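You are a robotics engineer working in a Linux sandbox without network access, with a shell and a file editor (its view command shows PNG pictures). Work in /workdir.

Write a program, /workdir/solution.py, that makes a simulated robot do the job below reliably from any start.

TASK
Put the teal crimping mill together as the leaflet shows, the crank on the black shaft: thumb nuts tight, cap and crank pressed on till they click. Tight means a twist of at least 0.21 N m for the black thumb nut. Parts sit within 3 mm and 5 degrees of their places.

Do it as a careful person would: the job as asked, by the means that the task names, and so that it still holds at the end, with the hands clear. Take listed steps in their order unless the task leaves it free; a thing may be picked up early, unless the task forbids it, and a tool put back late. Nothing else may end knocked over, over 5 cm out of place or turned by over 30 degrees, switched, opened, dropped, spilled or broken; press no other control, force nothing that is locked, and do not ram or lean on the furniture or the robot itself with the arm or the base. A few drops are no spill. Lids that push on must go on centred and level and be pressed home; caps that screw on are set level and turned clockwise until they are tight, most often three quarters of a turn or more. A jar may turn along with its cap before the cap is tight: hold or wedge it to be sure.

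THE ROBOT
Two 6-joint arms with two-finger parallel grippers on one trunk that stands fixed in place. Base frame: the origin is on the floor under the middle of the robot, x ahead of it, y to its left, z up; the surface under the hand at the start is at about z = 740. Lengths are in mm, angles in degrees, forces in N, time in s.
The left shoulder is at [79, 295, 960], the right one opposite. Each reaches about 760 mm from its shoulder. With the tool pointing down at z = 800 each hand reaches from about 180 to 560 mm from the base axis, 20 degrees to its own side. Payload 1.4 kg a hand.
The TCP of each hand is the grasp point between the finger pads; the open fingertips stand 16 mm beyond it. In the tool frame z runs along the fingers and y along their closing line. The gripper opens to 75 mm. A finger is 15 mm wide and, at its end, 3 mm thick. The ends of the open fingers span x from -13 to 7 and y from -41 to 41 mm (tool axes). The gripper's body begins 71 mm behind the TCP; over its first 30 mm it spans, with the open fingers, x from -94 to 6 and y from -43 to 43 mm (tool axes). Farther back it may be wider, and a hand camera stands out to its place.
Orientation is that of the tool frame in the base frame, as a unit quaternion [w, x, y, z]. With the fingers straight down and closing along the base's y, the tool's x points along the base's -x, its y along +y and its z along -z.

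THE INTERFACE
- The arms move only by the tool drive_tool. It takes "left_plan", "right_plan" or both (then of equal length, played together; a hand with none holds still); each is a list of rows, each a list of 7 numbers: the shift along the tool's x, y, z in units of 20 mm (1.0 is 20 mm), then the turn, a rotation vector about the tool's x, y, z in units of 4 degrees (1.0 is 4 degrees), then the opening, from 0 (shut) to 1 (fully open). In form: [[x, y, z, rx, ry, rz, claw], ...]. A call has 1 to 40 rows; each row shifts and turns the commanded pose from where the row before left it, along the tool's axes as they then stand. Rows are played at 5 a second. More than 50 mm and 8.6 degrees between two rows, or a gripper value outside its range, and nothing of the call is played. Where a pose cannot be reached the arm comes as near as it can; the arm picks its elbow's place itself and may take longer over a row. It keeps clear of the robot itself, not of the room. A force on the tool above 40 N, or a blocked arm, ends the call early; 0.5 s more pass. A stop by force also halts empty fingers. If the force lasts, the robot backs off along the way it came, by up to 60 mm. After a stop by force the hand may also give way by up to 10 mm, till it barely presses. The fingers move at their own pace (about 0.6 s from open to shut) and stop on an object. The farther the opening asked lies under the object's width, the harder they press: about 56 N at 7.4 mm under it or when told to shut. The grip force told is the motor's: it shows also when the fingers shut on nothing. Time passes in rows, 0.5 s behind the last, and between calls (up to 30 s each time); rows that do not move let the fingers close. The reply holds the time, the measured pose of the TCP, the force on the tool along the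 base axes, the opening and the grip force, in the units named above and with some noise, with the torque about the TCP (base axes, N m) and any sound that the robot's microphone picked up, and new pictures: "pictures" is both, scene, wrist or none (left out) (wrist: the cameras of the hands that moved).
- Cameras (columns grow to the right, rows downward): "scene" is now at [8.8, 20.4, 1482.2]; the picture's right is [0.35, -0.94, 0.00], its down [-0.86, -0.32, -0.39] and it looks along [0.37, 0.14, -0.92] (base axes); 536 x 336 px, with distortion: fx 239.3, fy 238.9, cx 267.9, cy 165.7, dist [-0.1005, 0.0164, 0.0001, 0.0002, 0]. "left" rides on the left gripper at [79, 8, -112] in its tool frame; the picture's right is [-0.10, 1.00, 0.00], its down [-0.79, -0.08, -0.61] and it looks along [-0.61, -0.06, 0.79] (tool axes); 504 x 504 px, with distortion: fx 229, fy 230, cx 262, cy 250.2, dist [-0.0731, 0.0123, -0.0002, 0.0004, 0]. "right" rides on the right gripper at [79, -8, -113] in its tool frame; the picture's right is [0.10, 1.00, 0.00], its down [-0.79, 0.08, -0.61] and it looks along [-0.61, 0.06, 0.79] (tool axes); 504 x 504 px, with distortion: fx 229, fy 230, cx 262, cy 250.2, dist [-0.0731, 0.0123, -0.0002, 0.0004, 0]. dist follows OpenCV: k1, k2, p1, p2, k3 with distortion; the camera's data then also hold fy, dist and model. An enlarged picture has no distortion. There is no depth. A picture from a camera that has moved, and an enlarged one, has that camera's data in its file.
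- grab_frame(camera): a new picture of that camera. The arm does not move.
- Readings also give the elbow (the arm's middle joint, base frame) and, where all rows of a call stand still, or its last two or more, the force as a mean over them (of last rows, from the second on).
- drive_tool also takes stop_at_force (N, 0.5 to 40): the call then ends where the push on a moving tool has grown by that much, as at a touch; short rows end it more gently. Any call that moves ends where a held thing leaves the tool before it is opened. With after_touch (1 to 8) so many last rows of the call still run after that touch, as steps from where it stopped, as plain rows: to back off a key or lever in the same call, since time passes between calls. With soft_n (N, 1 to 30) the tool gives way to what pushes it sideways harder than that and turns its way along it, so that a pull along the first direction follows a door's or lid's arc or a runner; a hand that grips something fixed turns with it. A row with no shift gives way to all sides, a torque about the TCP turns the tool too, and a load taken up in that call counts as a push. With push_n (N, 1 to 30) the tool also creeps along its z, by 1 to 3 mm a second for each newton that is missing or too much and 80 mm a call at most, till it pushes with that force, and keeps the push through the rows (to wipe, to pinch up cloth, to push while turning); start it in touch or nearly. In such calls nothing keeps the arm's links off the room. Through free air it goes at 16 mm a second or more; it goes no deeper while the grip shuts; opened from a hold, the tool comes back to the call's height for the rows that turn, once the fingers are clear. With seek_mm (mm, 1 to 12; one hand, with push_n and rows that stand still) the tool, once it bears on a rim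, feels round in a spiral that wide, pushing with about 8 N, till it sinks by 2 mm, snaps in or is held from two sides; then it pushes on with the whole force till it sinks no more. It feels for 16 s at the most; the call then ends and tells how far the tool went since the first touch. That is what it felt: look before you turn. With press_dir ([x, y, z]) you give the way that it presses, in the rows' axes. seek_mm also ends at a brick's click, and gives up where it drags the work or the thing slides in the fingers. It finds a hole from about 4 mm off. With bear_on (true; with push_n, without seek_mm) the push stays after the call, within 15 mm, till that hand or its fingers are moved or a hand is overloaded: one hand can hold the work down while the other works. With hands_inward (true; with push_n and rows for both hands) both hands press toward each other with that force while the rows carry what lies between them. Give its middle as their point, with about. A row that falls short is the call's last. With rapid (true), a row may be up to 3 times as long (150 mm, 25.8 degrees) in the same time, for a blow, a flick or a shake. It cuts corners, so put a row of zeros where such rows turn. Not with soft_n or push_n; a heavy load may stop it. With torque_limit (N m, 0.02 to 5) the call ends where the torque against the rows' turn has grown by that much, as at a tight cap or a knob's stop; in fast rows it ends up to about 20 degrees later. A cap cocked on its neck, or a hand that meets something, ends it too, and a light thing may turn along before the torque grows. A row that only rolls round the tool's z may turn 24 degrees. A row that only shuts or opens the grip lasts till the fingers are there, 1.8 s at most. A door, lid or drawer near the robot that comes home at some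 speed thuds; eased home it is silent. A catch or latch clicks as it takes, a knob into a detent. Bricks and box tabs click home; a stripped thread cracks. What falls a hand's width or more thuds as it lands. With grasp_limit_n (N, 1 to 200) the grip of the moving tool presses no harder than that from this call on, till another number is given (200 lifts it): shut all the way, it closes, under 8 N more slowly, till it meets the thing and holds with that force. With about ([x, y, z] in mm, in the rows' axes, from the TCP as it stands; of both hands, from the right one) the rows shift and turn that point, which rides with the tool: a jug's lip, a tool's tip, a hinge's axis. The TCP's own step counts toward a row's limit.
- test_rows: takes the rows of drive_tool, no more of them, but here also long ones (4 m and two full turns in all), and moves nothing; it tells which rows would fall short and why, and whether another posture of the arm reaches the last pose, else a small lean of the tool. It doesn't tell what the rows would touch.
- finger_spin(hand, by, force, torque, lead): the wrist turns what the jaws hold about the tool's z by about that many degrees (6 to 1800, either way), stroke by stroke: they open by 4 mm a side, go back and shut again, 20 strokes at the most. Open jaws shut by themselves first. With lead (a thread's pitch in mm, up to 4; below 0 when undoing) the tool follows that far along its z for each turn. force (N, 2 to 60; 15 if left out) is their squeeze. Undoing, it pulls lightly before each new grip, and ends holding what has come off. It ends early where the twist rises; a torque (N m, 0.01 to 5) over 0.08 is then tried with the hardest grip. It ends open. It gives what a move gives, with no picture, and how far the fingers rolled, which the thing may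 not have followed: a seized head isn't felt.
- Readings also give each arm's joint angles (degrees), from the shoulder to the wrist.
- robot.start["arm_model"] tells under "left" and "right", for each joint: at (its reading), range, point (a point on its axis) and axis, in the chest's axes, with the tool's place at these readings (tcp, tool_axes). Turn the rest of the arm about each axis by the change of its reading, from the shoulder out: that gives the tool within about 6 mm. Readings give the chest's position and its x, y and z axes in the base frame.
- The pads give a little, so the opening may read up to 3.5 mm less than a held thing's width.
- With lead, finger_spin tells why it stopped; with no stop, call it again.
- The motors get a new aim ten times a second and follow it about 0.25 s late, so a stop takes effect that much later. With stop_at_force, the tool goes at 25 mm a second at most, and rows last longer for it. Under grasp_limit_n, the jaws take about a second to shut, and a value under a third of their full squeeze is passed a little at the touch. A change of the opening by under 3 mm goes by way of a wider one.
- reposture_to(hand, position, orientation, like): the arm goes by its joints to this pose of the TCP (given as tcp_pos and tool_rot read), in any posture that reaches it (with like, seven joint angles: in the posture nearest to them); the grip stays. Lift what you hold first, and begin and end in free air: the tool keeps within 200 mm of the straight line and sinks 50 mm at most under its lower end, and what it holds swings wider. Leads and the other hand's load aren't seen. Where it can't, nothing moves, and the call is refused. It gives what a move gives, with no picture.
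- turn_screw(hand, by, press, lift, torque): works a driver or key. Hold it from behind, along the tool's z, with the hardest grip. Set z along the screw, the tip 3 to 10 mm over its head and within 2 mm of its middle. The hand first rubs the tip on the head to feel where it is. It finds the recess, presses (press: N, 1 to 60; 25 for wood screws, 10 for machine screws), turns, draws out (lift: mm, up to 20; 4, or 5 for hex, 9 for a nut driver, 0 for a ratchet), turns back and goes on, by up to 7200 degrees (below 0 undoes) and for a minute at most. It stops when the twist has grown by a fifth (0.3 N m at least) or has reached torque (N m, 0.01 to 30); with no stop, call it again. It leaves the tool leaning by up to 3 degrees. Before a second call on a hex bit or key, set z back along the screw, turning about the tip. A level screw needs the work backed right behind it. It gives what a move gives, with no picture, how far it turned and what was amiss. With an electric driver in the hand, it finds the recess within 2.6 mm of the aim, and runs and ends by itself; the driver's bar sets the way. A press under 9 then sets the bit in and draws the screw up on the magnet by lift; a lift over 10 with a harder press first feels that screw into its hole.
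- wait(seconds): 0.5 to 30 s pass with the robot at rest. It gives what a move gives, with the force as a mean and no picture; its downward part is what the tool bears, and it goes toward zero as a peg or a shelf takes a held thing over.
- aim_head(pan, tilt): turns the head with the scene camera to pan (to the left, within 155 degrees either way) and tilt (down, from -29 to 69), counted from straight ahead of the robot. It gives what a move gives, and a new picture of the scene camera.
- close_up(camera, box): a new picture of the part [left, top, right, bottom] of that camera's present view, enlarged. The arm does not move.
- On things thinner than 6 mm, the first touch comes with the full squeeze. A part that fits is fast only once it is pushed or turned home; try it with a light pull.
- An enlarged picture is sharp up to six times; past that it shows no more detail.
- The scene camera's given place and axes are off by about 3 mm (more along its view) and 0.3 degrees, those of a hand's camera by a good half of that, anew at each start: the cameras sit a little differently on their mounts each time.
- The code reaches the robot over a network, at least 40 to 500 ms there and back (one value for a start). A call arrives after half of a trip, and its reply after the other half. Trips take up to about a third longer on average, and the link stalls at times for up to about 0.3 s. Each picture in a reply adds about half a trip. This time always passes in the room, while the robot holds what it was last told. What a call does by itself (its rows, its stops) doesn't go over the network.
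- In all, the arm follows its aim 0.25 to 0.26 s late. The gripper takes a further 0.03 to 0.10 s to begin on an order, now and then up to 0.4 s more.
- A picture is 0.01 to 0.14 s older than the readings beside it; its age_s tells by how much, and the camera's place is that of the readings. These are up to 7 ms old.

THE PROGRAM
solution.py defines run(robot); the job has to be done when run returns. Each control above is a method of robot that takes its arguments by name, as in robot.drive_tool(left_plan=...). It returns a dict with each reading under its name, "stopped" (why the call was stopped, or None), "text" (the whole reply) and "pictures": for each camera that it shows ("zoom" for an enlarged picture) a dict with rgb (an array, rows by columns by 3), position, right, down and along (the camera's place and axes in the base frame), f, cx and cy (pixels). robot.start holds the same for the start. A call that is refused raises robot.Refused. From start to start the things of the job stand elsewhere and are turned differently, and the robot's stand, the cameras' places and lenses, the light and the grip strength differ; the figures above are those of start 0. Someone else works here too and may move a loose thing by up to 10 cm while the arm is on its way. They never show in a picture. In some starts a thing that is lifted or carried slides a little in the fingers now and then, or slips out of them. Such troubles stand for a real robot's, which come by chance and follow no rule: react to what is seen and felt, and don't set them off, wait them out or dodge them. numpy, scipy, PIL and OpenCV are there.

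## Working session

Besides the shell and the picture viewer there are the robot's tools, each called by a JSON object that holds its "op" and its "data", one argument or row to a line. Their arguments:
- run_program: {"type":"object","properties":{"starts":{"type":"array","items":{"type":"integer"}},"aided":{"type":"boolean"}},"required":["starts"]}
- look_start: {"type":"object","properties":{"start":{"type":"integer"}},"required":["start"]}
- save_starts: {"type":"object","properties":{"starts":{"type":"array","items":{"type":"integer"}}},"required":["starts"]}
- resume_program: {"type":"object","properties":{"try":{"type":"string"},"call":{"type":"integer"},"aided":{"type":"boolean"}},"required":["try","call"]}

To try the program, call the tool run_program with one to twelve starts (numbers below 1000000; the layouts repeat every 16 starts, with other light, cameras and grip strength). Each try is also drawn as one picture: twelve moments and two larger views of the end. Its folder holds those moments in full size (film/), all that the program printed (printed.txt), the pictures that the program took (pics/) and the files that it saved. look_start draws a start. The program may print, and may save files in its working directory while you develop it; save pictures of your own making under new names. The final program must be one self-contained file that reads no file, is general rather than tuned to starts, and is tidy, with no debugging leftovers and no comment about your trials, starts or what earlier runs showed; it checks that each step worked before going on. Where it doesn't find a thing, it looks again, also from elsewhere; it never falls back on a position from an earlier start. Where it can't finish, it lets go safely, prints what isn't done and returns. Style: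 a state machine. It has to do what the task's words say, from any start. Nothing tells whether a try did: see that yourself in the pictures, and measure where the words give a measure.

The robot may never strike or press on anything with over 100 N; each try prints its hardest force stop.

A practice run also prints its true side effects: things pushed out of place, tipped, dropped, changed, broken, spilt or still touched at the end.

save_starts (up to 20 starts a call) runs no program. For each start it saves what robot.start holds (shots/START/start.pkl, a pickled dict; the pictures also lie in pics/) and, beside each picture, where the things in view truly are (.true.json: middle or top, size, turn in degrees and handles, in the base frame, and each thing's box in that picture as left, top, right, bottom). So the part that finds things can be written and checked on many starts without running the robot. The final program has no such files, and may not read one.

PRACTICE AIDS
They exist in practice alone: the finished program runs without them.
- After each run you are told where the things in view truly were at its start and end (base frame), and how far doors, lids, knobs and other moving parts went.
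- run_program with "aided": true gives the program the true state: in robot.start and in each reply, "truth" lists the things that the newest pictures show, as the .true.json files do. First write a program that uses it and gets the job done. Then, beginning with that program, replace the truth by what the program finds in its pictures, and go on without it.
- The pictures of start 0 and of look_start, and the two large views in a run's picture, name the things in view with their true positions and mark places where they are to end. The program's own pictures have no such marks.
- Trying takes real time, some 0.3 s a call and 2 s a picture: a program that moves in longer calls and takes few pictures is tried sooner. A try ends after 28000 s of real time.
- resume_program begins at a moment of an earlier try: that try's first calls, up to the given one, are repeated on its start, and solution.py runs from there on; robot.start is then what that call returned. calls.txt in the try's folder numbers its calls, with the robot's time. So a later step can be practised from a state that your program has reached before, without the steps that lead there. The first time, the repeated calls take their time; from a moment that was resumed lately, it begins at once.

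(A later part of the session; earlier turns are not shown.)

```bash
cd /workdir; cat dev/src/f*.py dev/src/g*.py
```

```text
# -------------------------------------------------------------------- hand

FULL_OPENING, TIP = 75.0, 15.0


def finger_edge(z):
    """Tool x of the sloped side of a finger at this depth."""
    return np.interp(z, (-52, -40, -20, 0, TIP), (-94, -65, -41, -20, -6))


def finger_thickness(z):
    return np.interp(z, (-60, -40, -12, TIP), (25, 20, 7, 3))


def hand_points(opening):
    """Points on the fingers, the gripper's body, its motor and its camera, in the tool frame."""
    points = [(x, side * (opening / 2 + y), z) for z in (TIP, 9, 2, -6, -15, -25, -36, -48)
              for x in np.linspace(finger_edge(z), 6.5, int(2 + (6.5 - finger_edge(z)) / (8 if z > -20 else 20)))
              for y in (0, finger_thickness(z)) for side in (-1, 1)]
    half = max(43, opening / 2 + 25)
    points += [(x, y, -60) for x in np.linspace(-94, 6, 8) for y in (-half, -half / 2, 0, half / 2, half)]
    points += [(x, y, -101) for x in (-94, -44, 6) for y in (-43, 43)]
    points += [point for z in (-135, -170) for point in circle((-44, 0, z), 33, 6)[:, :3]]
    points += [(79 + x, y, -114 + z) for x in (-14, 14) for y in (-21, 0, 21) for z in (-16, 14)]
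    return np.array(points + [(25, 0, -118), (48, 0, -116)], float)


def hand_screens(opening):
    """The fingers and the gripper's body as solids that hide things from the hand's camera."""
    fingers = [Convex([(1, 0, 0), (0, 0, 1), (0, 0, -1), (0, -side, 0), (0, side, flare), (-0.71, 0, 0.71)],
                      [7.5, end, 66, 0.3 - opening / 2, opening / 2 + thick, 16])
               for side in (-1, 1) for flare, end, thick in ((0.2, TIP + 1, 7), (0.5, 0, 1))]
    return fingers + [Block("black", (-94, -45, -130), (8, 45, -64))]


def finger_wires(opening):
    wires, z = [], 14.76
    for side in (-1, 1):
        inner, outer = side * (opening / 2 - 0.33), side * opening / 2
        corner = (-6.1, inner, z - 1)
        wires += [Wire("black", (6.5, outer + side * 6.44, -8), (6.5, outer + side * 2.76, z - 2), (0, side, 0), 14),
                  Wire("black", (6.5, inner + side * 2, z), (6.5, inner + side * 0.3, z), (0, 0, 1), 4),
                  Wire("black", (5, inner, z), corner, (0, -side, 1), 10),
                  Wire("black", corner, (-27.3, inner, -15), (-1, 0, 1), 14)]
    return wires


class Trouble(Exception):
    """A step did not go as it should."""


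class Link:
    """The robot, with its latest readings and the sounds heard since they were last cleared."""

    def __init__(self, robot):
        self.robot, self.reading, self.heard = robot, robot.start, ""

    def call(self, control, **arguments):
        try:
            reply = getattr(self.robot, control)(**arguments)
        except self.robot.Refused as refusal:
            raise Trouble(f"{control} was refused: {refusal}") from refusal
        if "left_tcp_pos" in reply:
            self.reading = reply
        self.heard += reply["text"]
        return reply

    def close_up(self, camera, view, points):
        """An enlarged picture of what the camera's view shows of these points."""
        pixels = view.project(points)
        box = np.r_[np.maximum(pixels.min(0), 0), np.minimum(pixels.max(0), view.size)]
        if min(box[2:] - box[:2]) < 8:
            raise Trouble("the thing to be looked at is out of view")
        return self.call("close_up", camera=camera, box=box.tolist())["pictures"]["zoom"]


class Arm:
    """One arm. Poses are true ones; a filter learns from pictures how far the readings are off."""

    LOCAL = np.array([2.2, 2.2, 2.2, 0.4, 0.4, 0.5])
    STIFFNESS = np.radians([80, 80, 80, 8, 8, 10]) * 1000
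    PLAY = np.array([0.13, 0.36, 0.24, 0.27, 0.06, 0.2])

    def __init__(self, link, name):
        start = link.robot.start
        self.link, self.name = link, name
        chest = frame(nearest_rotation(np.array(start["chest axes"]).T), start["chest position"])
        self.kin = Kinematics(start["arm_model"][name], chest)
        self.error = np.zeros(15)
        self.doubt = np.diag(np.r_[np.full(6, 2.5), np.full(3, 8.0), self.LOCAL] ** 2)
        self.mount, self.lens = np.zeros(3), start["pictures"][name]
        self.take_reading()
        self.lens_pose = inverse(self.read) @ View(self.lens).pose
        self.aim, self.opening, self.astray = self.read, self.width, True
        self.sag, self.play, self.led, self.load = np.zeros(6), np.zeros(6), self.angles, np.zeros(3)
        self.part, self.grip = None, None
        self.calibrated = False

    def value(self, key):
        return np.array(self.link.reading[f"{self.name}_{key}"], float)

    def take_reading(self):
        self.read = frame(Rotation.from_quat(np.roll(self.value("tool_rot"), -1)).as_matrix(), self.value("tcp_pos"))

    @property
    def width(self):
        return float(self.value("width"))

    @property
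    def angles(self):
        q, told = self.kin.solve(self.read)[0], self.value("joint angles")[Kinematics.JOINTS]
        return q if np.abs(q - told).max() < 3 else told

    @property
    def pose(self):
        return self.placed(self.angles)

    def placed(self, q):
        return nudged(shift(*self.error[6:9]) @ self.kin.forward(q + self.error[:6]), self.error[9:])

    def solve(self, poses):
        """The joint readings at which the tool truly has these poses, and the elbow and wrist points."""
        poses = shift(*-self.error[6:9] - self.error[9:12]) @ poses
        poses[..., :3, :3] = rotation(-self.error[12:]) @ poses[..., :3, :3]
        q, elbow, knuckle = self.kin.solve(poses)
        return q - self.error[:6], elbow, knuckle

    def drift(self, before):
        """Let the local part of the error fade with the way that the joints have gone."""
        way = np.linalg.norm(self.angles - before)
        keep = math.exp(-way / 40 - 0.04 * min(way, 1))
        fade = np.r_[np.ones(9), np.full(6, keep)]
        self.error *= fade
        self.doubt = self.doubt * np.outer(fade, fade) + np.diag(np.r_[np.zeros(9), (1 - keep ** 2) * self.LOCAL ** 2])

    def rows(self, aims):
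        rows, last = [], self.aim
        for aim in aims:
            step = inverse(last) @ aim
            rows.append([*(step[:3, 3] / 20), *(rotvec(step) / 4), float(np.clip(self.opening / FULL_OPENING, 0, 1))])
            last = aim
        return rows

    def command(self, control, **arguments):
        """Call a control that moves this arm in a way of its own."""
        before = self.angles
        reply = self.link.call(control, **arguments)
        self.take_reading()
        self.aim, self.astray = self.read, True
        self.drift(before)
        return reply

    def drive(self, aims, **options):
        """Play commanded poses; gives why they were stopped, or None."""
        astray = self.astray
        for first in range(0, len(aims), 40):
            batch = aims[first:first + 40]
            reply = self.command("drive_tool", **{self.name + "_plan": self.rows(batch)}, **options)
            if reply["stopped"]:
                return reply["stopped"]
            self.aim, self.astray = batch[-1], astray
        return None

    def glide(self, knots, force=None, **options):
        """Pass through joint angles, leading each joint by its sag, its friction and the force to be put on."""
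        aims, first, last = [], self.angles, self.angles
        load = np.zeros(3) if force is None else np.array(force, float)
        for index, q in enumerate(knots):
            tool, axes, points = self.kin.chain(q)
            push = self.load + (load - self.load) * min(1, (index + 1) / min(3, len(knots)))
            led = q + np.cross(axes, tool[:3, 3] - points) @ push / self.STIFFNESS
            self.play = np.clip(self.play + (led - (self.led if index or self.load.any() else last)) / 0.12, -1, 1)
            last, self.led = q, led
            aims += steps(aims[-1] if aims else self.aim, self.kin.forward(led + self.sag + self.PLAY * self.play), 45, 8.4)
        self.load, stopped = load, self.drive(aims, **options)
        if stopped:
            self.load = np.zeros(3)
            if not ("torque_limit" in options and "torque" in stopped):
                raise Trouble(f"the {self.name} hand was stopped: {stopped}")
        elif force is None:
            self.sag += (last - self.angles) * (1 if self.astray or np.abs(last - first).max() > 8 else 0.6)
            self.astray = False
        return not stopped

    def line(self, *poses, pace=8.0, force=None, **options):
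        """Move along straight lines through poses, by pace millimetres a row; without a force, in free air."""
        way = [self.pose]
        for pose in poses:
            way += steps(way[-1], pose, pace, min(7.6, pace))
        knots = self.solve(np.array(way[1:]))[0]
        if self.kin.margin(knots).min() < -3:
            raise Trouble(f"the {self.name} arm does not reach there")
        return self.glide(knots, force, **options)

    def settle(self, pose, within=1.0, tries=3):
        """Move to a pose in free air and work off what the soft joints leave over."""
        for _ in range(tries):
            if np.linalg.norm(difference(pose, self.pose)) > within:
                self.line(pose)

    def set_opening(self, opening, **options):
        self.opening = opening
        self.drive([self.aim], **options)

    def view(self, picture):
        """A hand picture with the camera where it truly is."""
        view = View(picture)
        self.read = view.pose @ inverse(self.lens_pose)
        return self.attach(view)

    @property
    def camera(self):
        return shift(*-self.mount) @ self.lens_pose

    def attach(self, view):
        view.pose, view.screens = self.pose @ self.camera, [(hand_screens(self.width), self.pose)]
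        return view

    def look(self, centre=None, radius=0.0):
        """A new picture, enlarged to the ball of this radius where a centre is given."""
        if centre is None:
            return self.view(self.link.call("grab_frame", camera=self.name)["pictures"][self.name])
        lens = View(self.lens)
        lens.pose = self.pose @ self.camera
        ball = centre + radius * np.r_[lens.pose[:3, :2].T, -lens.pose[:3, :2].T]
        return self.view(self.link.close_up(self.name, lens, ball))

    def sway(self, point):
        """How the error terms move the things that the camera sees at this point."""
        tool, axes, points = self.kin.chain(self.angles + self.error[:6])
        motion = np.c_[np.r_[np.radians(np.cross(axes, tool[:3, 3] - points)).T, axes.T], np.eye(6, 3), np.eye(6)]
        motion[:3] += np.radians(np.cross(motion[3:].T, point - tool[:3, 3])).T
        return -motion

    def prior(self, pose, own):
        """Prior for seeing a body whose pose has the prior own."""
        sway = self.sway(pose[:3, 3])
        return np.linalg.cholesky(sway @ self.doubt @ sway.T + own @ own.T)

    def learn(self, views, fit, pose, own):
        """Share out a fit's offset between the hand's error and the body's pose; gives the body's pose."""
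        sway, before = self.sway(pose[:3, 3]), self.pose
        both = sway @ self.doubt @ sway.T + own @ own.T
        share = np.linalg.solve(both, difference(fit.pose, pose))
        cross = self.doubt @ sway.T
        self.error += cross @ share
        self.doubt -= cross @ fit.information @ np.linalg.solve(np.eye(6) + both @ fit.information, cross.T)
        self.doubt = (self.doubt + self.doubt.T) / 2
        pose = nudged(pose, own @ own.T @ share)
        correction = pose @ inverse(fit.pose)
        self.error[9:] += difference(correction @ before, self.pose)
        for view in views:
            view.pose = correction @ view.pose
            view.screens = [(solids, correction @ place) for solids, place in view.screens]
        return pose

    def fit_fingers(self):
        """Find where the camera sits on the hand from the outline of the open fingers."""
        view, tool = self.look(apply(self.pose, (0, 0, 8)), self.width / 2 + 14), self.pose
        view.screens = []
        fit = align([view], finger_wires(self.width), tool, spread(1.7, 1.7, 1.7, 0.1, 0.1, 0.1), tries=600)
        if fit.support > 0.6:
            self.mount += apply(inverse(tool), fit.pose[:3, 3])
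        return fit.support > 0.6


# ---------------------------------------------------------------- planning

APPROACH, LOOSE, RELEASE, STANDOFF = 16.0, 10.0, 8.0, 32.0
UPRIGHT_WRIST, TIPPED = 12.0, 12.0


class Room:
    """What the hands have to keep clear of."""

    CELL, CORNER, SIZE = 4.0, np.array([140.0, -660.0]), (170, 330)
    LOW, TALL = 27.0, 170.0

    def __init__(self, parts):
        self.parts, self.mill = parts, Part(MILL)
        self.low = self.tall = self.open = None

    def bodies(self, *skip):
        return [part.body for part in (self.mill, *self.parts) if part.pose is not None and part not in skip]

    def chart(self, survey):
        """Map what stands on the bench besides the parts: wooden holders are low, the rest counts as tall."""
        cells = np.stack(np.meshgrid(*map(np.arange, self.SIZE), indexing="ij"), -1) * self.CELL + self.CORNER
        pixels = survey.view.project(np.dstack([cells, np.full(self.SIZE, BENCH)])).astype(np.float32)
        known = survey.covered(self.bodies(), 7)
        things = (survey.bare == 0) & ~known & ~survey.view.masked
        wood = things & (paint_map(survey.rgb, "wood") > 0.5)
        wood = cv2.morphologyEx(np.uint8(wood), cv2.MORPH_OPEN, disc(3))
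        holders = cv2.dilate(cv2.morphologyEx(wood, cv2.MORPH_OPEN, disc(12)), disc(5)) > 0
        tall = cv2.morphologyEx(np.uint8(things & ~holders), cv2.MORPH_OPEN, disc(14))
        bare, wood, tall = (cv2.remap(np.uint8(mask), pixels, None, cv2.INTER_NEAREST, borderMode=mode)
                            for mask, mode in ((survey.bare, cv2.BORDER_CONSTANT), (wood, cv2.BORDER_CONSTANT),
                                               (tall, cv2.BORDER_REPLICATE)))
        front = np.flatnonzero(bare.any(1))[0] + 3
        wood[:front] = tall[:front] = 0
        self.low, self.tall, self.open = (
            self.CELL * (cv2.distanceTransform(1 - mask, cv2.DIST_L2, 3) - cv2.distanceTransform(mask, cv2.DIST_L2, 3))
            for mask in (wood, tall, 1 - bare))

    def lookup(self, chart, points):
        index = np.clip(np.rint((points[..., :2] - self.CORNER) / self.CELL).astype(int), 0, np.array(self.SIZE) - 1)
        return chart[index[..., 0], index[..., 1]]

    def clutter_gap(self, points):
        height = points[..., 2] - BENCH
        return np.minimum(np.maximum(self.lookup(self.low, points), height - self.LOW),
                          np.maximum(self.lookup(self.tall, points) + 0.2 * height, height - self.TALL))

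    @staticmethod
    def trunk_gap(points):
        x, y, z = points[..., 0], np.abs(points[..., 1]), points[..., 2]
        return np.maximum(np.minimum(np.maximum(x - 162, z - 852), np.maximum(x - 122, z - 884)), y - 420)

    def gap(self, points, skip):
        """Distance from points to the bench, the robot's trunk, the mill and the parts."""
        gap = np.minimum(points[..., 2] - BENCH, self.trunk_gap(points))
        for solids, pose in self.bodies(*skip):
            near = np.linalg.norm(points - pose[:3, 3], axis=-1) < (75 if solids in SMALL else 170)
            if near.any():
                gap[near] = np.minimum(gap[near], body_gap(solids, apply(inverse(pose), points[near])))
        return gap

    def measure(self, arm, poses, points, skip):
        """Joint margins of tool poses, and the gaps that the hand and forearm leave to things and to clutter."""
        q, elbow, knuckle = arm.solve(poses)
        spots = np.einsum("nij,kj->nki", poses[:, :3, :3], points) + poses[:, None, :3, 3]
        limb = np.nan_to_num(np.stack([knuckle + (elbow - knuckle) * k for k in (0, 0.25, 0.5)], 1))
        spots, girth = np.concatenate([spots, limb], 1), np.r_[np.zeros(len(points)), 36, 32, 32]
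        return arm.kin.margin(q), self.gap(spots, skip) - girth, self.clutter_gap(spots) - girth

    def cost(self, arm, poses, opening, skip):
        """How awkward each tool pose is; infinite where it is out of reach or touches something."""
        cost = np.full(len(poses), np.inf)
        reached = arm.kin.margin(arm.solve(poses)[0]) > 3
        if reached.any():
            points = hand_points(opening)
            margin, gap, clutter = self.measure(arm, poses[reached], points, skip)
            lever = np.r_[np.hypot(points[:, 0], points[:, 2] - TIP), 200, 200, 200]
            slack, clutter = ((value - 0.7 - 0.04 * lever) / (3 + 0.1 * lever) for value in (gap, clutter))
            slack, clutter = slack.min(1), np.maximum(1 - clutter, 0) * (0.3 + lever / 100)
            cost[reached] = (2 * ramp(margin, 14, 3) ** 2 + np.where(slack < 0, np.inf, ramp(slack, 1, 0) ** 2)
                             + clutter.max(1) + 3 * clutter.mean(1))
        return cost

    def blindness(self, cameras, spot, skip):
        """For each camera pose, the cost of things that stand in its line of sight to a spot."""
        rays = spot + unit(cameras[:, None, :3, 3] - spot) * np.arange(28, 130, 8)[:, None]
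        return 3 * ramp(self.gap(rays, skip).min(1), 8, 0)

    def route(self, arm, goal):
        """Joint angles along a free way for the hand and what it holds, or None."""
        points, ends = hand_points(max(arm.width, arm.opening)), np.array([arm.pose, goal])
        if arm.part:
            points = np.vstack([points, apply(arm.grip, arm.part.kind.points[::4])])

        def gaps(poses):
            _, gap, clutter = self.measure(arm, poses, points, [arm.part])
            return np.minimum(gap, clutter + 5).min(1)

        def spare(a, b):
            poses = np.array([arm.placed(q) for q in between(a, b, 4)])
            from_ends = np.linalg.norm(poses[:, None, :3, 3] - ends[:, :3, 3], axis=-1)
            return (gaps(poses) - np.minimum((end_gaps - 3 + 0.12 * from_ends).min(1), 22)).min()

        end_gaps, knots, exits = gaps(ends), arm.solve(ends)[0], []
        if np.isnan(knots).any():
            return None
        for end, knot in zip(ends, knots):
            inward = unit(arm.kin.base[:2] - end[:2, 3])
            vias = np.array([shift(*back, rise) @ end for rise in (0, 40, 80, 130, 190)
                             for back in ((0, 0), 70 * inward, (-70, 0), 150 * inward)])
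            vias = np.clip(arm.solve(vias)[0], arm.kin.low + 2, arm.kin.high - 2)
            exits.append([(q, spare(knot, q)) for q in vias if arm.kin.margin(q) > 0])
        pairs = [(np.abs(np.diff([knots[0], a, b, knots[1]], axis=0))[:, :4].max(1).sum() - 30 * min(c, d, 0), a, b,
                  min(c, d)) for a, c in exits[0] for b, d in exits[1]]
        best, way = -6, None
        for _, a, b, outer in sorted(pairs, key=lambda pair: pair[0])[:150]:
            least = min(outer, spare(a, b)) if outer > best else outer
            if least > best:
                best, way = least, np.vstack([between(knots[0], a, 1), between(a, b, 1), between(b, knots[1], 1)])
            if best > -1:
                break
        return way


def between(a, b, step):
    return np.linspace(a, b, int(np.abs(b - a).max() / step) + 2)[1:]


def body_gap(solids, points):
    return np.min([solid.distance(points) for solid in solids], 0)


SMALL = [kind.solids for kind in (BUSH, NUT, GEAR, CAP)]


class Grasp:
    """The tool's pose in the frame of a part, the part's width there and how much the grasp is disliked."""

    def __init__(self, pose, width, cost):
        self.pose, self.width, self.cost = pose, width, cost


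def pinch(point, lean, width, depth, floor=None, spin=0.0, cost=0.0):
    """A grasp at a point on an upright axis, depth beyond the TCP, with the fingertips kept above a floor."""
    pose = tool_pose(point, spin, lean) @ shift(-lean / 15 if abs(lean) < 45 else 0, 0, -depth)
    if floor is not None and abs(lean) < 90:
        pose = shift(z=max(0, floor - apply(pose, [(6.5, 0, TIP), (-6, 0, TIP)])[:, 2].min())) @ pose
    return Grasp(pose, width, cost + min(abs(lean - UPRIGHT_WRIST) / 30, 1.5) ** 2 * 0.6)


def grasps(kind):
    """The ways to hold a kind of part; those of round parts may be spun about the part's axis."""
    steep, flat = (12, 0, 22, 32, 44, -12, -25), (-60, -48, 60, 90, -90)
    if kind in (SILVER, BLACK):
        top = kind.points[:, 2].max()
        ways = [pinch((0, 0, top - 14), lean, 7.8, 0) for lean in steep]
        ways += [pinch((0, 0, z), lean, 28.4, 6, cost=z / 200) for lean in (*flat, 68) for z in (45, 62)]
        ways += [pinch((0, 0, 50), lean, 28.4, 11, cost=1.5) for lean in (90, -90, 70, -70, 115, -115)]
    elif kind is BRIDGE:
        ways = [pinch((0, 0, 4), lean, 32, 7, floor, spin, cost) for lean in steep for spin in (90, -90)
                for floor, cost in ((-2.5, 0), (2, 1))]
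    elif kind is CRANK:
        ways = [pinch((x, 0, z), lean, 18, depth, spin=spin, cost=abs(lean) / 90) for x, z in ((0, 9), (44, 37))
                for lean, depth in ((60, 11.5), (75, 10.5), (90, 9.5), (-60, 11.5), (-75, 10.5), (-90, 9.5), (110, 11))
                for spin in (90, -90)]
        ways += [Grasp(shift(x, 0, 20.5) @ turn(x=side) @ pinch((0, 0, 0), lean, 5, 9, -5.5, spin).pose, 5,
                       1 + (lean / 45) ** 2)
                 for side in (90, -90) for x, spin in ((21, 180), (25, 0)) for lean in (0, 20, 35, -20)]
    else:
        z, width, floor = {BUSH: (13, 22, 9.3), NUT: (10, 28, 3), GEAR: (11, 18, 7.3), CAP: (6, 16, 2.2)}[kind]
        ways = [pinch((0, 0, z), lean, width, 9, floor) for lean in (*steep, *flat)]
    return [way for way in ways if all(
        body_gap(kind.solids, apply(way.pose, hand_points(way.width + extra))).min() > -0.3 for extra in (2.5, APPROACH))]


class Reach:
    """For a part at one of some poses: the best tool pose of each hand and grasp, and its cost."""

    def __init__(self, room, arms, part, poses, ways, rise, placing, extra=None):
        spins = [turn(z=spin) for spin in (range(0, 360, 10) if part.kind.symmetry == 0 else [0])]
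        stands = np.array([pose @ spin for pose in poses for spin in spins])
        extra = np.repeat(np.zeros(len(poses)) if extra is None else extra, len(spins))
        self.cost = np.full((len(arms), len(ways)), np.inf)
        self.stand = np.zeros((len(arms), len(ways), 4, 4))
        for i, arm in enumerate(arms):
            for j, way in enumerate(ways):
                tools, opening = stands @ way.pose, way.width + (RELEASE if placing else APPROACH)
                cost = extra + room.cost(arm, tools, opening, [part])
                others = [tools @ shift(z=-STANDOFF), shift(z=rise) @ tools]
                if placing and part.kind is BUSH:
                    others.append(shift(z=7) @ tools @ turn(y=TIPPED))
                for other in others:
                    good = np.isfinite(cost)
                    if good.any():
                        cost[good] += 0.3 * room.cost(arm, other[good], opening, [part])
                cost += room.blindness(tools @ arm.lens_pose, apply(stands[0], part.kind.middle), [part])
                self.cost[i, j], self.stand[i, j] = cost.min(), stands[cost.argmin()]
```

```bash
cd /workdir; cat dev/src/h*.py
```

```text
# --------------------------------------------------------------------- job

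class Step:
    """One part to fit: its seat on the mill, and how far above it the part first touches and comes to rest."""

    def __init__(self, kind, y, z, slide, rest=0.0):
        self.kind, self.seat, self.slide, self.rest = kind, shift(0, y, z), slide, rest
        self.name = kind.name + (" (left)" if y > 0 else " (right)" if y < 0 else "")


STEPS = [Step(BUSH, ROLLER_Y, BUSH_SEAT, 8), Step(BUSH, -ROLLER_Y, BUSH_SEAT, 8),
         Step(SILVER, ROLLER_Y, BUSH_SEAT, 18), Step(BLACK, -ROLLER_Y, BUSH_SEAT, 18), Step(BRIDGE, 0, POST_TOP, 42),
         Step(NUT, POST_Y, BRIDGE_TOP, 12, 7.3), Step(NUT, -POST_Y, BRIDGE_TOP, 12, 7.3),
         Step(GEAR, ROLLER_Y, BRIDGE_TOP, 25), Step(GEAR, -ROLLER_Y, BRIDGE_TOP, 34),
         Step(CAP, ROLLER_Y, 111.5, 8.5, 3), Step(CRANK, -ROLLER_Y, 111.5, 17.5, 4)]
SEARCH_ORDER = [BRIDGE, NUT, BLACK, CRANK, BUSH, CAP, SILVER, GEAR]
PROBES = [(0, 0), (0, 0), (0, 0), (1.2, 0), (-1.2, 0), (0, 0), (0, 1), (0, -1), (2.5, 0), (-2.5, 0), (0, 0), (0, 0)]
TWIST = 0.4
EXACT = spread(0.05, 0.05, 0.05, 0.01, 0.01, 0.01)


class Move:
    """A planned carry of a part by one arm, from the stand at which it is grasped to the one where it is put."""

    def __init__(self, part, arm, way, source, target, final):
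        self.part, self.arm, self.way, self.source, self.target, self.final = part, arm, way, source, target, final


def levelled(kind, pose, stand):
    """The stand, spun like the pose where the part is round."""
    if kind.symmetry:
        return stand
    return stand @ turn(z=rotvec(inverse(stand) @ pose)[2])


class Job:
    """The state machine; each state returns the next one."""

    def __init__(self, robot):
        self.link = Link(robot)
        self.arms = [Arm(self.link, name) for name in ("left", "right")]
        self.room = Room([Part(step.kind) for step in STEPS])
        self.ways = {kind: grasps(kind) for kind in SEARCH_ORDER}
        self.todo, self.done, self.move, self.troubles = list(STEPS), [], None, 0

    @property
    def step(self):
        return self.todo[0]

    @property
    def seat(self):
        return self.room.mill.pose @ self.step.seat

    # ---- moving about

    @staticmethod
    def park_pose(arm):
        return tool_pose((200, 520 * arm.kin.side, 1020))

    def travel(self, arm, goal):
        """Go to a pose by a free way; the other arm is parked first."""
        for other in self.arms:
            if other is not arm and np.linalg.norm((other.pose - self.park_pose(other))[:3, 3]) > 60:
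                self.follow(other, self.park_pose(other))
        self.follow(arm, goal)

    def follow(self, arm, goal):
        way = self.room.route(arm, goal)
        if way is None:
            raise Trouble(f"no free way for the {arm.name} hand")
        knots, last, poses = [], arm.read, [arm.kin.forward(q) for q in way]
        for index, q in enumerate(way):
            ahead = difference(poses[min(index + 1, len(way) - 1)], last)
            pace = min(38, 12 + min(index, len(way) - index))
            if index == len(way) - 1 or np.linalg.norm(ahead[:3]) > pace or np.linalg.norm(ahead[3:]) > pace / 5.2:
                knots.append(q)
                last = poses[index]
        arm.glide(knots)
        arm.settle(goal, 4, 2)

    def park(self):
        plans = {}
        for arm in self.arms:
            step = difference(self.park_pose(arm), arm.read)
            aims = [nudged(arm.aim, step * (k + 1) / 16) for k in range(16)]
            plans[arm.name + "_plan"], arm.aim = arm.rows(aims), aims[-1]
        self.link.call("drive_tool", **plans)
        for arm in self.arms:
            arm.take_reading()

    # ---- looking

    def head_survey(self, pan=0, tilt=60):
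        view = View(self.link.call("aim_head", pan=pan, tilt=tilt)["pictures"]["scene"])
        local = apply(inverse(view.pose), WORK_AREA)
        rays = local[:, :2] / local[:, 2:]
        low, size = rays.min(0), np.ptp(rays, axis=0) / (3, 2)
        edge = np.array([(a, b) for a in (-0.03, 0.5, 1.03) for b in (-0.03, 0.5, 1.03)])
        tiles = [apply(view.pose, 500 * np.c_[low + size * (edge + cell), np.ones(9)]) for cell in np.ndindex(3, 2)]
        return Survey(stitch([self.link.close_up("scene", view, tile) for tile in tiles]))

    def assembly(self):
        return MILL.solids + [Moved(solid, step.seat[:3, 3]) for step in self.done if step.kind is not CRANK
                              for solid in step.kind.solids]

    def sight_mill(self, arm, views, tries=1200):
        """Correct the hand's pose by pictures of the mill."""
        pose, fitted = self.room.mill.pose, [part for part in self.room.parts if part.fitted]
        if arm.part:
            arm.part.pose = arm.pose @ arm.grip
        others, fits = self.room.bodies(self.room.mill, *fitted), []
        for width in (1, 2.5):
            if not fits or fits[0].support < 0.55:
                prior = width * arm.prior(pose, EXACT)
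                fits.append(align(views, self.assembly(), pose, prior, others, int(tries * width)))
        fit = max(fits, key=lambda fit: fit.support)
        if fit.support < 0.42 or fit.count < 40:
            raise Trouble(f"the {arm.name} hand's camera does not make out the mill")
        arm.learn(views, fit, pose, EXACT)

    def sight_grip(self, arm, views):
        """Measure how the held part sits in the fingers; a small tilt of a small part cannot be told."""
        kind, tool, views = arm.part.kind, arm.pose, [arm.attach(view) for view in views]
        pose = tool @ arm.grip
        seen, fits = pose, []
        for sigmas in ((2.5, 0.7, 2.5, 0.2, 0.2, 0.2), (4, 0.7, 4, 1.2, 6, 1.5)):
            prior = np.kron(np.eye(2), tool[:3, :3]) @ spread(*sigmas)
            prior[:3] += np.radians(np.cross(prior[3:].T, seen[:3, 3] - apply(tool, (0, 0, 8)))).T
            fits.append(align(views, kind.solids, seen, prior, self.room.bodies(arm.part), 1500))
        tilted = np.linalg.norm(difference(fits[1].pose, seen)[3:]) > 45 / kind.size
        fit = fits[int(fits[1].support > fits[0].support + (-0.03 if tilted else 0.15))]
        if fit.support < 0.45:
            raise Trouble(f"the {kind.name} is not seen in the fingers")
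        arm.part.pose = fit.pose
        arm.grip = inverse(tool) @ arm.part.pose

    def sight_both(self, arm):
        """Look at the held part and at the mill."""
        kind, pose = arm.part.kind, arm.pose @ arm.grip
        spots = apply(pose, [(0, y, -4) for y in (-POST_Y, POST_Y)] if kind is BRIDGE else [(0, 0, 6)])
        views = [arm.look()]
        views.append(arm.look(min(spots, key=lambda spot: np.linalg.norm(spot - views[0].eye)), 30))
        self.sight_mill(arm, views)
        self.sight_grip(arm, views if kind.size > 30 else views[::-1])

    def sight_part(self, arm, part):
        """Look at a loose part from close by and correct its pose and the hand's."""
        kind, pose = part.kind, part.pose
        own = spread(4, 4, 3, 2.5, 2.5, 4) if kind is CRANK else spread(4, 4, 0.5, 0.3, 0.3, 3)
        view, others = arm.look(apply(pose, kind.middle), kind.size + 22), self.room.bodies(part)
        guesses = [pose]
        if kind in (SILVER, BLACK) and abs(pose[2, 2]) < 0.5:
            guesses.append(pose @ shift(z=48) @ turn(y=180) @ shift(z=-48))
        fits = [align([view], kind.solids, guess, arm.prior(guess, own), others, 2500) for guess in guesses]
        scores = [likeness(view, kind, fit, others) for fit in fits]
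        best = int(np.argmax(scores))
        if scores[best] < 0.35:
            return False
        part.pose = arm.learn([view], fits[best], guesses[best], own)
        return True

    def calibrate(self, arm):
        """Learn the arm's errors from its fingers and from two views of the mill."""
        mill = self.room.mill.pose
        bearing = heading(mill[:2, 3] - arm.kin.base[:2])
        for yaw, tilt, back, height in ((bearing * 0.3, 10, 85, 190), (bearing * 1.3, 25, 40, 150)):
            spot = mill[:3, 3] + turn(z=bearing)[:3, :3] @ (-back, 0, height)
            while arm.kin.margin(arm.solve(tool_pose(spot, yaw, tilt))[0]) < 8:
                spot -= turn(z=bearing)[:3, :3] @ (10, 0, 0)
            self.travel(arm, tool_pose(spot, yaw, tilt))
            arm.calibrated = arm.calibrated or arm.fit_fingers()
            self.sight_mill(arm, [arm.look()], 5000)

    # ---- states

    def survey(self):
        self.park()
        survey = self.head_survey()
        score, pose = survey.find(MILL, [], MILL.rests)[0]
        if score < 0.35:
            raise Trouble("the base is not seen")
        self.room.mill.pose = shift(*pose[:2, 3], BENCH) @ turn(z=(heading(pose[:2, 0]) + 90) % 180 - 90)
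        for kind in SEARCH_ORDER:
            missing = [part for part in self.room.parts if part.kind is kind]
            for score, pose in survey.find(kind, self.room.bodies(), kind.rests if kind is CRANK else kind.rests[:1]):
                taken = [part.middle for part in self.room.parts if part.pose is not None]
                if missing and score > 0.3 and all(np.linalg.norm(apply(pose, kind.middle) - m) > 15 for m in taken):
                    missing.pop().pose = pose
        self.room.chart(survey)
        return self.plan

    def seats(self):
        """The poses in which the part of this step may go on, and what each costs."""
        if self.step.kind is CRANK:
            return [self.seat @ turn(z=yaw - 90) for yaw in range(0, 360, 15)], [0] + [2] * 23
        return [self.seat @ turn(z=yaw) for yaw in ((0, 180) if self.step.kind is BRIDGE else (0,))], None

    def plan(self):
        if not self.todo:
            return None
        kind = self.step.kind
        ways, (seats, extra) = self.ways[kind], self.seats()
        options = []
        for part in self.room.parts:
            if part.kind is kind and not part.fitted and part.pose is not None:
                source = Reach(self.room, self.arms, part, [kind.squared(part.pose)], ways, 30, False)
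                target = Reach(self.room, self.arms, part, seats, ways, self.step.slide + 8, True, extra)
                cost = source.cost + target.cost + [way.cost for way in ways]
                i, j = np.unravel_index(cost.argmin(), cost.shape)
                options.append((cost[i, j], Move(part, self.arms[i], ways[j], source.stand[i, j], target.stand[i, j], True)))
        cost, self.move = min(options, key=lambda option: option[0])
        if not np.isfinite(cost):
            raise Trouble("no way")
        if not self.move.arm.calibrated:
            self.calibrate(self.move.arm)
        return self.approach

    def approach(self):
        move, arm, part = self.move, self.move.arm, self.move.part
        grasp = inverse(part.pose) @ move.source @ move.way.pose
        arm.opening = move.way.width + APPROACH
        self.travel(arm, part.pose @ grasp @ shift(z=-STANDOFF))
        for _ in range(3):
            if not self.sight_part(arm, part):
                raise Trouble("not seen")
            hover = part.pose @ grasp @ shift(z=-STANDOFF)
            if np.linalg.norm(difference(hover, arm.pose)) < 5:
                break
            arm.settle(hover, 1.5)
        arm.line(part.pose @ grasp @ shift(z=-14), pace=6)
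        arm.line(part.pose @ grasp, pace=4)
        arm.settle(part.pose @ grasp, 1.5, 2)
        return self.grasp

    def grasp(self):
        move, arm, part = self.move, self.move.arm, self.move.part
        arm.set_opening(0, grasp_limit_n=200)
        if not -4.5 < arm.width - move.way.width < 2.5:
            raise Trouble(f"the fingers missed the {part.kind.name}")
        arm.part, arm.grip = part, inverse(arm.pose) @ part.pose
        arm.grip[1, 3] -= apply(arm.grip, apply(inverse(part.pose) @ move.source @ move.way.pose, (0, 0, 8)))[1]
        arm.astray = True
        arm.line(shift(z=30) @ arm.pose, pace=6)
        self.sight_grip(arm, [arm.look(apply(arm.pose @ arm.grip, part.kind.middle), part.kind.size + 10)])
        return self.carry

    def holding_pose(self, arm, stand):
        """The tool pose that brings the held part to a stand."""
        kind = arm.part.kind
        return levelled(kind, stand @ self.move.way.pose @ arm.grip, stand) @ inverse(arm.grip)

    def carry(self):
        move, arm = self.move, self.move.arm
        aside = self.room.mill.pose[:3, 1] * (-11 if arm.part.kind is BLACK else 0)
        self.travel(arm, self.holding_pose(arm, shift(*aside[:2], self.step.slide + 14) @ move.target))
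        return self.line_up

    def offset(self):
        """The step from its target to where the held part is."""
        held = self.move.arm.pose @ self.move.arm.grip
        return difference(held, levelled(self.move.part.kind, held, self.move.target))

    def axes(self):
        """Level directions: away from the hand's camera, and along the closing line."""
        ahead = unit(np.cross(self.move.target[:3, :3] @ self.move.way.pose[:3, 1], UP))
        return np.array([ahead, np.cross(UP, ahead)])

    def above(self, height, aside=(0, 0), tip=0.0):
        """The tool pose that holds the part so far above its target, tipped forward about the edge of its foot."""
        arm, axes = self.move.arm, self.axes()
        stand = levelled(arm.part.kind, arm.pose @ arm.grip, self.move.target)
        edge = stand[:3, 3] + 7 * axes[0]
        place = edge + np.array(aside) @ axes + height * UP
        return shift(*place) @ turn(*tip * axes[1]) @ shift(*-edge) @ stand @ inverse(arm.grip)

    def line_up(self):
        arm, slide = self.move.arm, self.step.slide
        for _ in range(3):
            self.sight_both(arm)
            far = np.linalg.norm(self.offset() * [1, 1, 0, 2, 2, 1]) > 6
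            arm.line(self.above(slide + 10), pace=4)
            if not far:
                break
        return self.insert

    def hook_in(self, aside):
        """Dip the edge of a blunt foot into the hole, push it to the far wall and straighten up."""
        arm, slide, back = self.move.arm, self.step.slide, np.array(aside) - (2, 0)
        arm.line(self.above(slide + 9, back, TIPPED), self.above(slide + 5, back, TIPPED), pace=3)
        self.sight_both(arm)
        arm.line(self.above(slide + 2.5, back, TIPPED), pace=2)
        arm.line(self.above(slide - 1, back, TIPPED), pace=1, force=0 * UP)
        arm.line(*[self.above(slide - 1.5, back, TIPPED)] * 3, force=-3 * UP)
        arm.line(self.above(slide - 1.5, aside, TIPPED), pace=0.5, force=self.axes()[0] - 3 * UP)
        arm.line(self.above(slide - 1.5, aside, -3), pace=1, force=self.axes()[0] - 3 * UP)

    def hover(self, height, aside):
        """Come down through free air to a height just over a rim, as truly as the joints allow."""
        arm = self.move.arm
        arm.line(self.above(height + 3, aside), pace=2)
        self.sight_both(arm)
        arm.line(self.above(height, aside), pace=1.5)
        for _ in range(2):
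            if np.linalg.norm(self.offset()[:2] - (aside @ self.axes())[:2]) > 0.7:
                arm.line(self.above(height + 3, aside), self.above(height, aside), pace=1.5)

    def sink(self, aside):
        """Lower the part for as long as it follows; where it catches, push it down and toward the middle."""
        arm, rest = self.move.arm, self.step.rest
        while True:
            height = self.offset()[2]
            arm.line(self.above(max(height - 7, rest - 2), aside), pace=1.2, force=0 * UP)
            say('      sink', self.offset())
            if rest + 1.5 < self.offset()[2] < height - 4.5:
                continue
            self.sight_both(arm)
            miss = self.offset()
            say('      miss', miss)
            if miss[2] < rest + 1.5:
                return True
            inward = aside @ self.axes() - np.r_[miss[:2], 0]
            arm.line(*[self.above(miss[2] - 2.5, aside)] * 4, force=inward / max(1, np.linalg.norm(inward)) - 4 * UP)
            say('      push', self.offset())
            if self.offset()[2] > miss[2] - 2:
                return False

    def insert(self):
        arm, rim = self.move.arm, self.step.slide
        for aside in np.array(PROBES):
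            if self.step.kind is BUSH:
                self.hook_in(aside)
            else:
                self.hover(rim + 2.5, aside)
            if self.sink(aside):
                return self.press_held if self.step.kind is CAP else self.release
            rim = min(self.offset()[2], self.step.slide)
            arm.line(shift(z=5) @ arm.pose, pace=2, force=0 * UP)
        raise Trouble(f"the {arm.part.kind.name} does not go into its place")

    def push_home(self, arm):
        """Press straight down, harder and harder, until there is a click."""
        self.link.heard = ""
        for force in range(6, 34, 3):
            arm.line(*[arm.pose] * 3, force=-force * UP)
            say('      press', force, self.offset() if arm.part else arm.pose[:3, 3], arm.value('wrist_force'))
            if "click" in self.link.heard:
                break
        for share in (0.6, 0.3, 0):
            arm.line(*[arm.pose] * 3, force=-share * force * UP)
        return "click" in self.link.heard

    def press_held(self):
        self.push_home(self.move.arm)
        self.sight_both(self.move.arm)
        return self.release

    def release(self):
        move, arm = self.move, self.move.arm
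        arm.line(arm.pose, arm.pose, force=0 * UP)
        arm.set_opening(move.way.width + RELEASE)
        move.part.pose, arm.part, arm.astray = shift(z=self.step.rest) @ move.target, None, True
        arm.line(arm.pose @ shift(z=-STANDOFF), pace=5)
        return {NUT: self.screw, CRANK: self.press}.get(self.step.kind, self.finish)

    def reach_for(self, stand, ways, turns):
        """Bring a hand to where it can follow the part at this stand through the turns; gives the hand and the grasp."""
        part, options = self.move.part, []
        for arm in self.arms:
            for way in ways:
                tools = [stand @ turn(z=spin) @ way.pose for spin in turns]
                costs = self.room.cost(arm, np.array([tools[0] @ shift(z=-STANDOFF), *tools]), way.width + LOOSE, [part])
                options.append((costs.mean() + costs.max() + way.cost + 0.3 * (arm is not self.move.arm), arm, way))
        cost, arm, way = min(options, key=lambda option: option[0])
        if not np.isfinite(cost):
            return None, None
        if not arm.calibrated:
            self.calibrate(arm)
        tool, arm.opening = stand @ turn(z=turns[0]) @ way.pose, way.width + LOOSE
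        self.travel(arm, tool @ shift(z=-STANDOFF))
        for back in (STANDOFF, 16):
            arm.settle(tool @ shift(z=-back), 1.5, 2)
            self.sight_mill(arm, [arm.look()])
        arm.line(tool, pace=4)
        return arm, way

    def screw(self):
        ways = [pinch((0, 0, 12), lean, 28, 9, 5, spin) for lean in (12, 0, 24, 36) for spin in range(0, 360, 20)]
        for stroke in (160, 120, 80, 40):
            arm, way = self.reach_for(self.seat, ways, range(0, -stroke - 1, -20))
            if arm:
                break
        else:
            raise Trouble("no hand has room to turn the thumb nut")
        arc = [self.seat @ turn(z=spin) @ way.pose for spin in np.linspace(0, -stroke, int(stroke / 7.5) + 2)]
        for _ in range(2700 // stroke):
            arm.set_opening(0, grasp_limit_n=20)
            if not arm.line(*arc[1:], force=0 * UP, torque_limit=0.12):
                break
            arm.set_opening(way.width + LOOSE)
            arm.line(*arc[-2::-1])
        self.way, self.move.arm = way, arm
        return self.tighten

    def tighten(self):
        arm, way = self.move.arm, self.way
        arm.set_opening(way.width + LOOSE)
        now = rotvec(inverse(self.seat) @ arm.pose @ inverse(way.pose))[2]
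        arm.line(self.seat @ turn(z=now) @ way.pose)
        arm.set_opening(0, grasp_limit_n=200)
        for k in range(1, 30):
            goal = self.seat @ turn(z=now - 2 * k) @ way.pose
            arm.line(goal, goal, force=0 * UP)
            say('      twist', k, round(float(arm.value('moment')[2]), 2), difference(arm.pose, goal), arm.width, [t['yaw'] for t in _R if 'nut' in t['name'] and t['centre'][2] > 800])
            if arm.value('moment')[2] > TWIST:
                break
        arm.line(arm.pose, force=0 * UP)
        arm.set_opening(way.width + LOOSE)
        arm.line(arm.pose @ shift(z=-STANDOFF), pace=5)
        return self.finish

    def press(self):
        ways = [pinch((0, 0, 27), lean, -LOOSE, 15, spin=spin) for lean in (12, 0, 24, 36) for spin in range(0, 360, 20)]
        knob = Part(NUT, self.move.part.pose @ shift(44, 0, 34))
        self.room.parts.append(knob)
        arm, way = self.reach_for(self.move.part.pose, ways, [0])
        self.room.parts.remove(knob)
        arm.line(shift(z=-7) @ arm.pose, pace=1.5, force=0 * UP)
        self.push_home(arm)
        arm.line(shift(z=30) @ arm.pose, pace=5)
        return self.finish

    def finish(self):
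        self.move.part.pose, self.move.part.fitted = self.move.target, True
        self.done.append(self.todo.pop(0))
        return self.plan

    def run(self, state=None):
        state = state or self.survey
        while state:
            state = state()


def run(robot):
    Job(robot).run()
```

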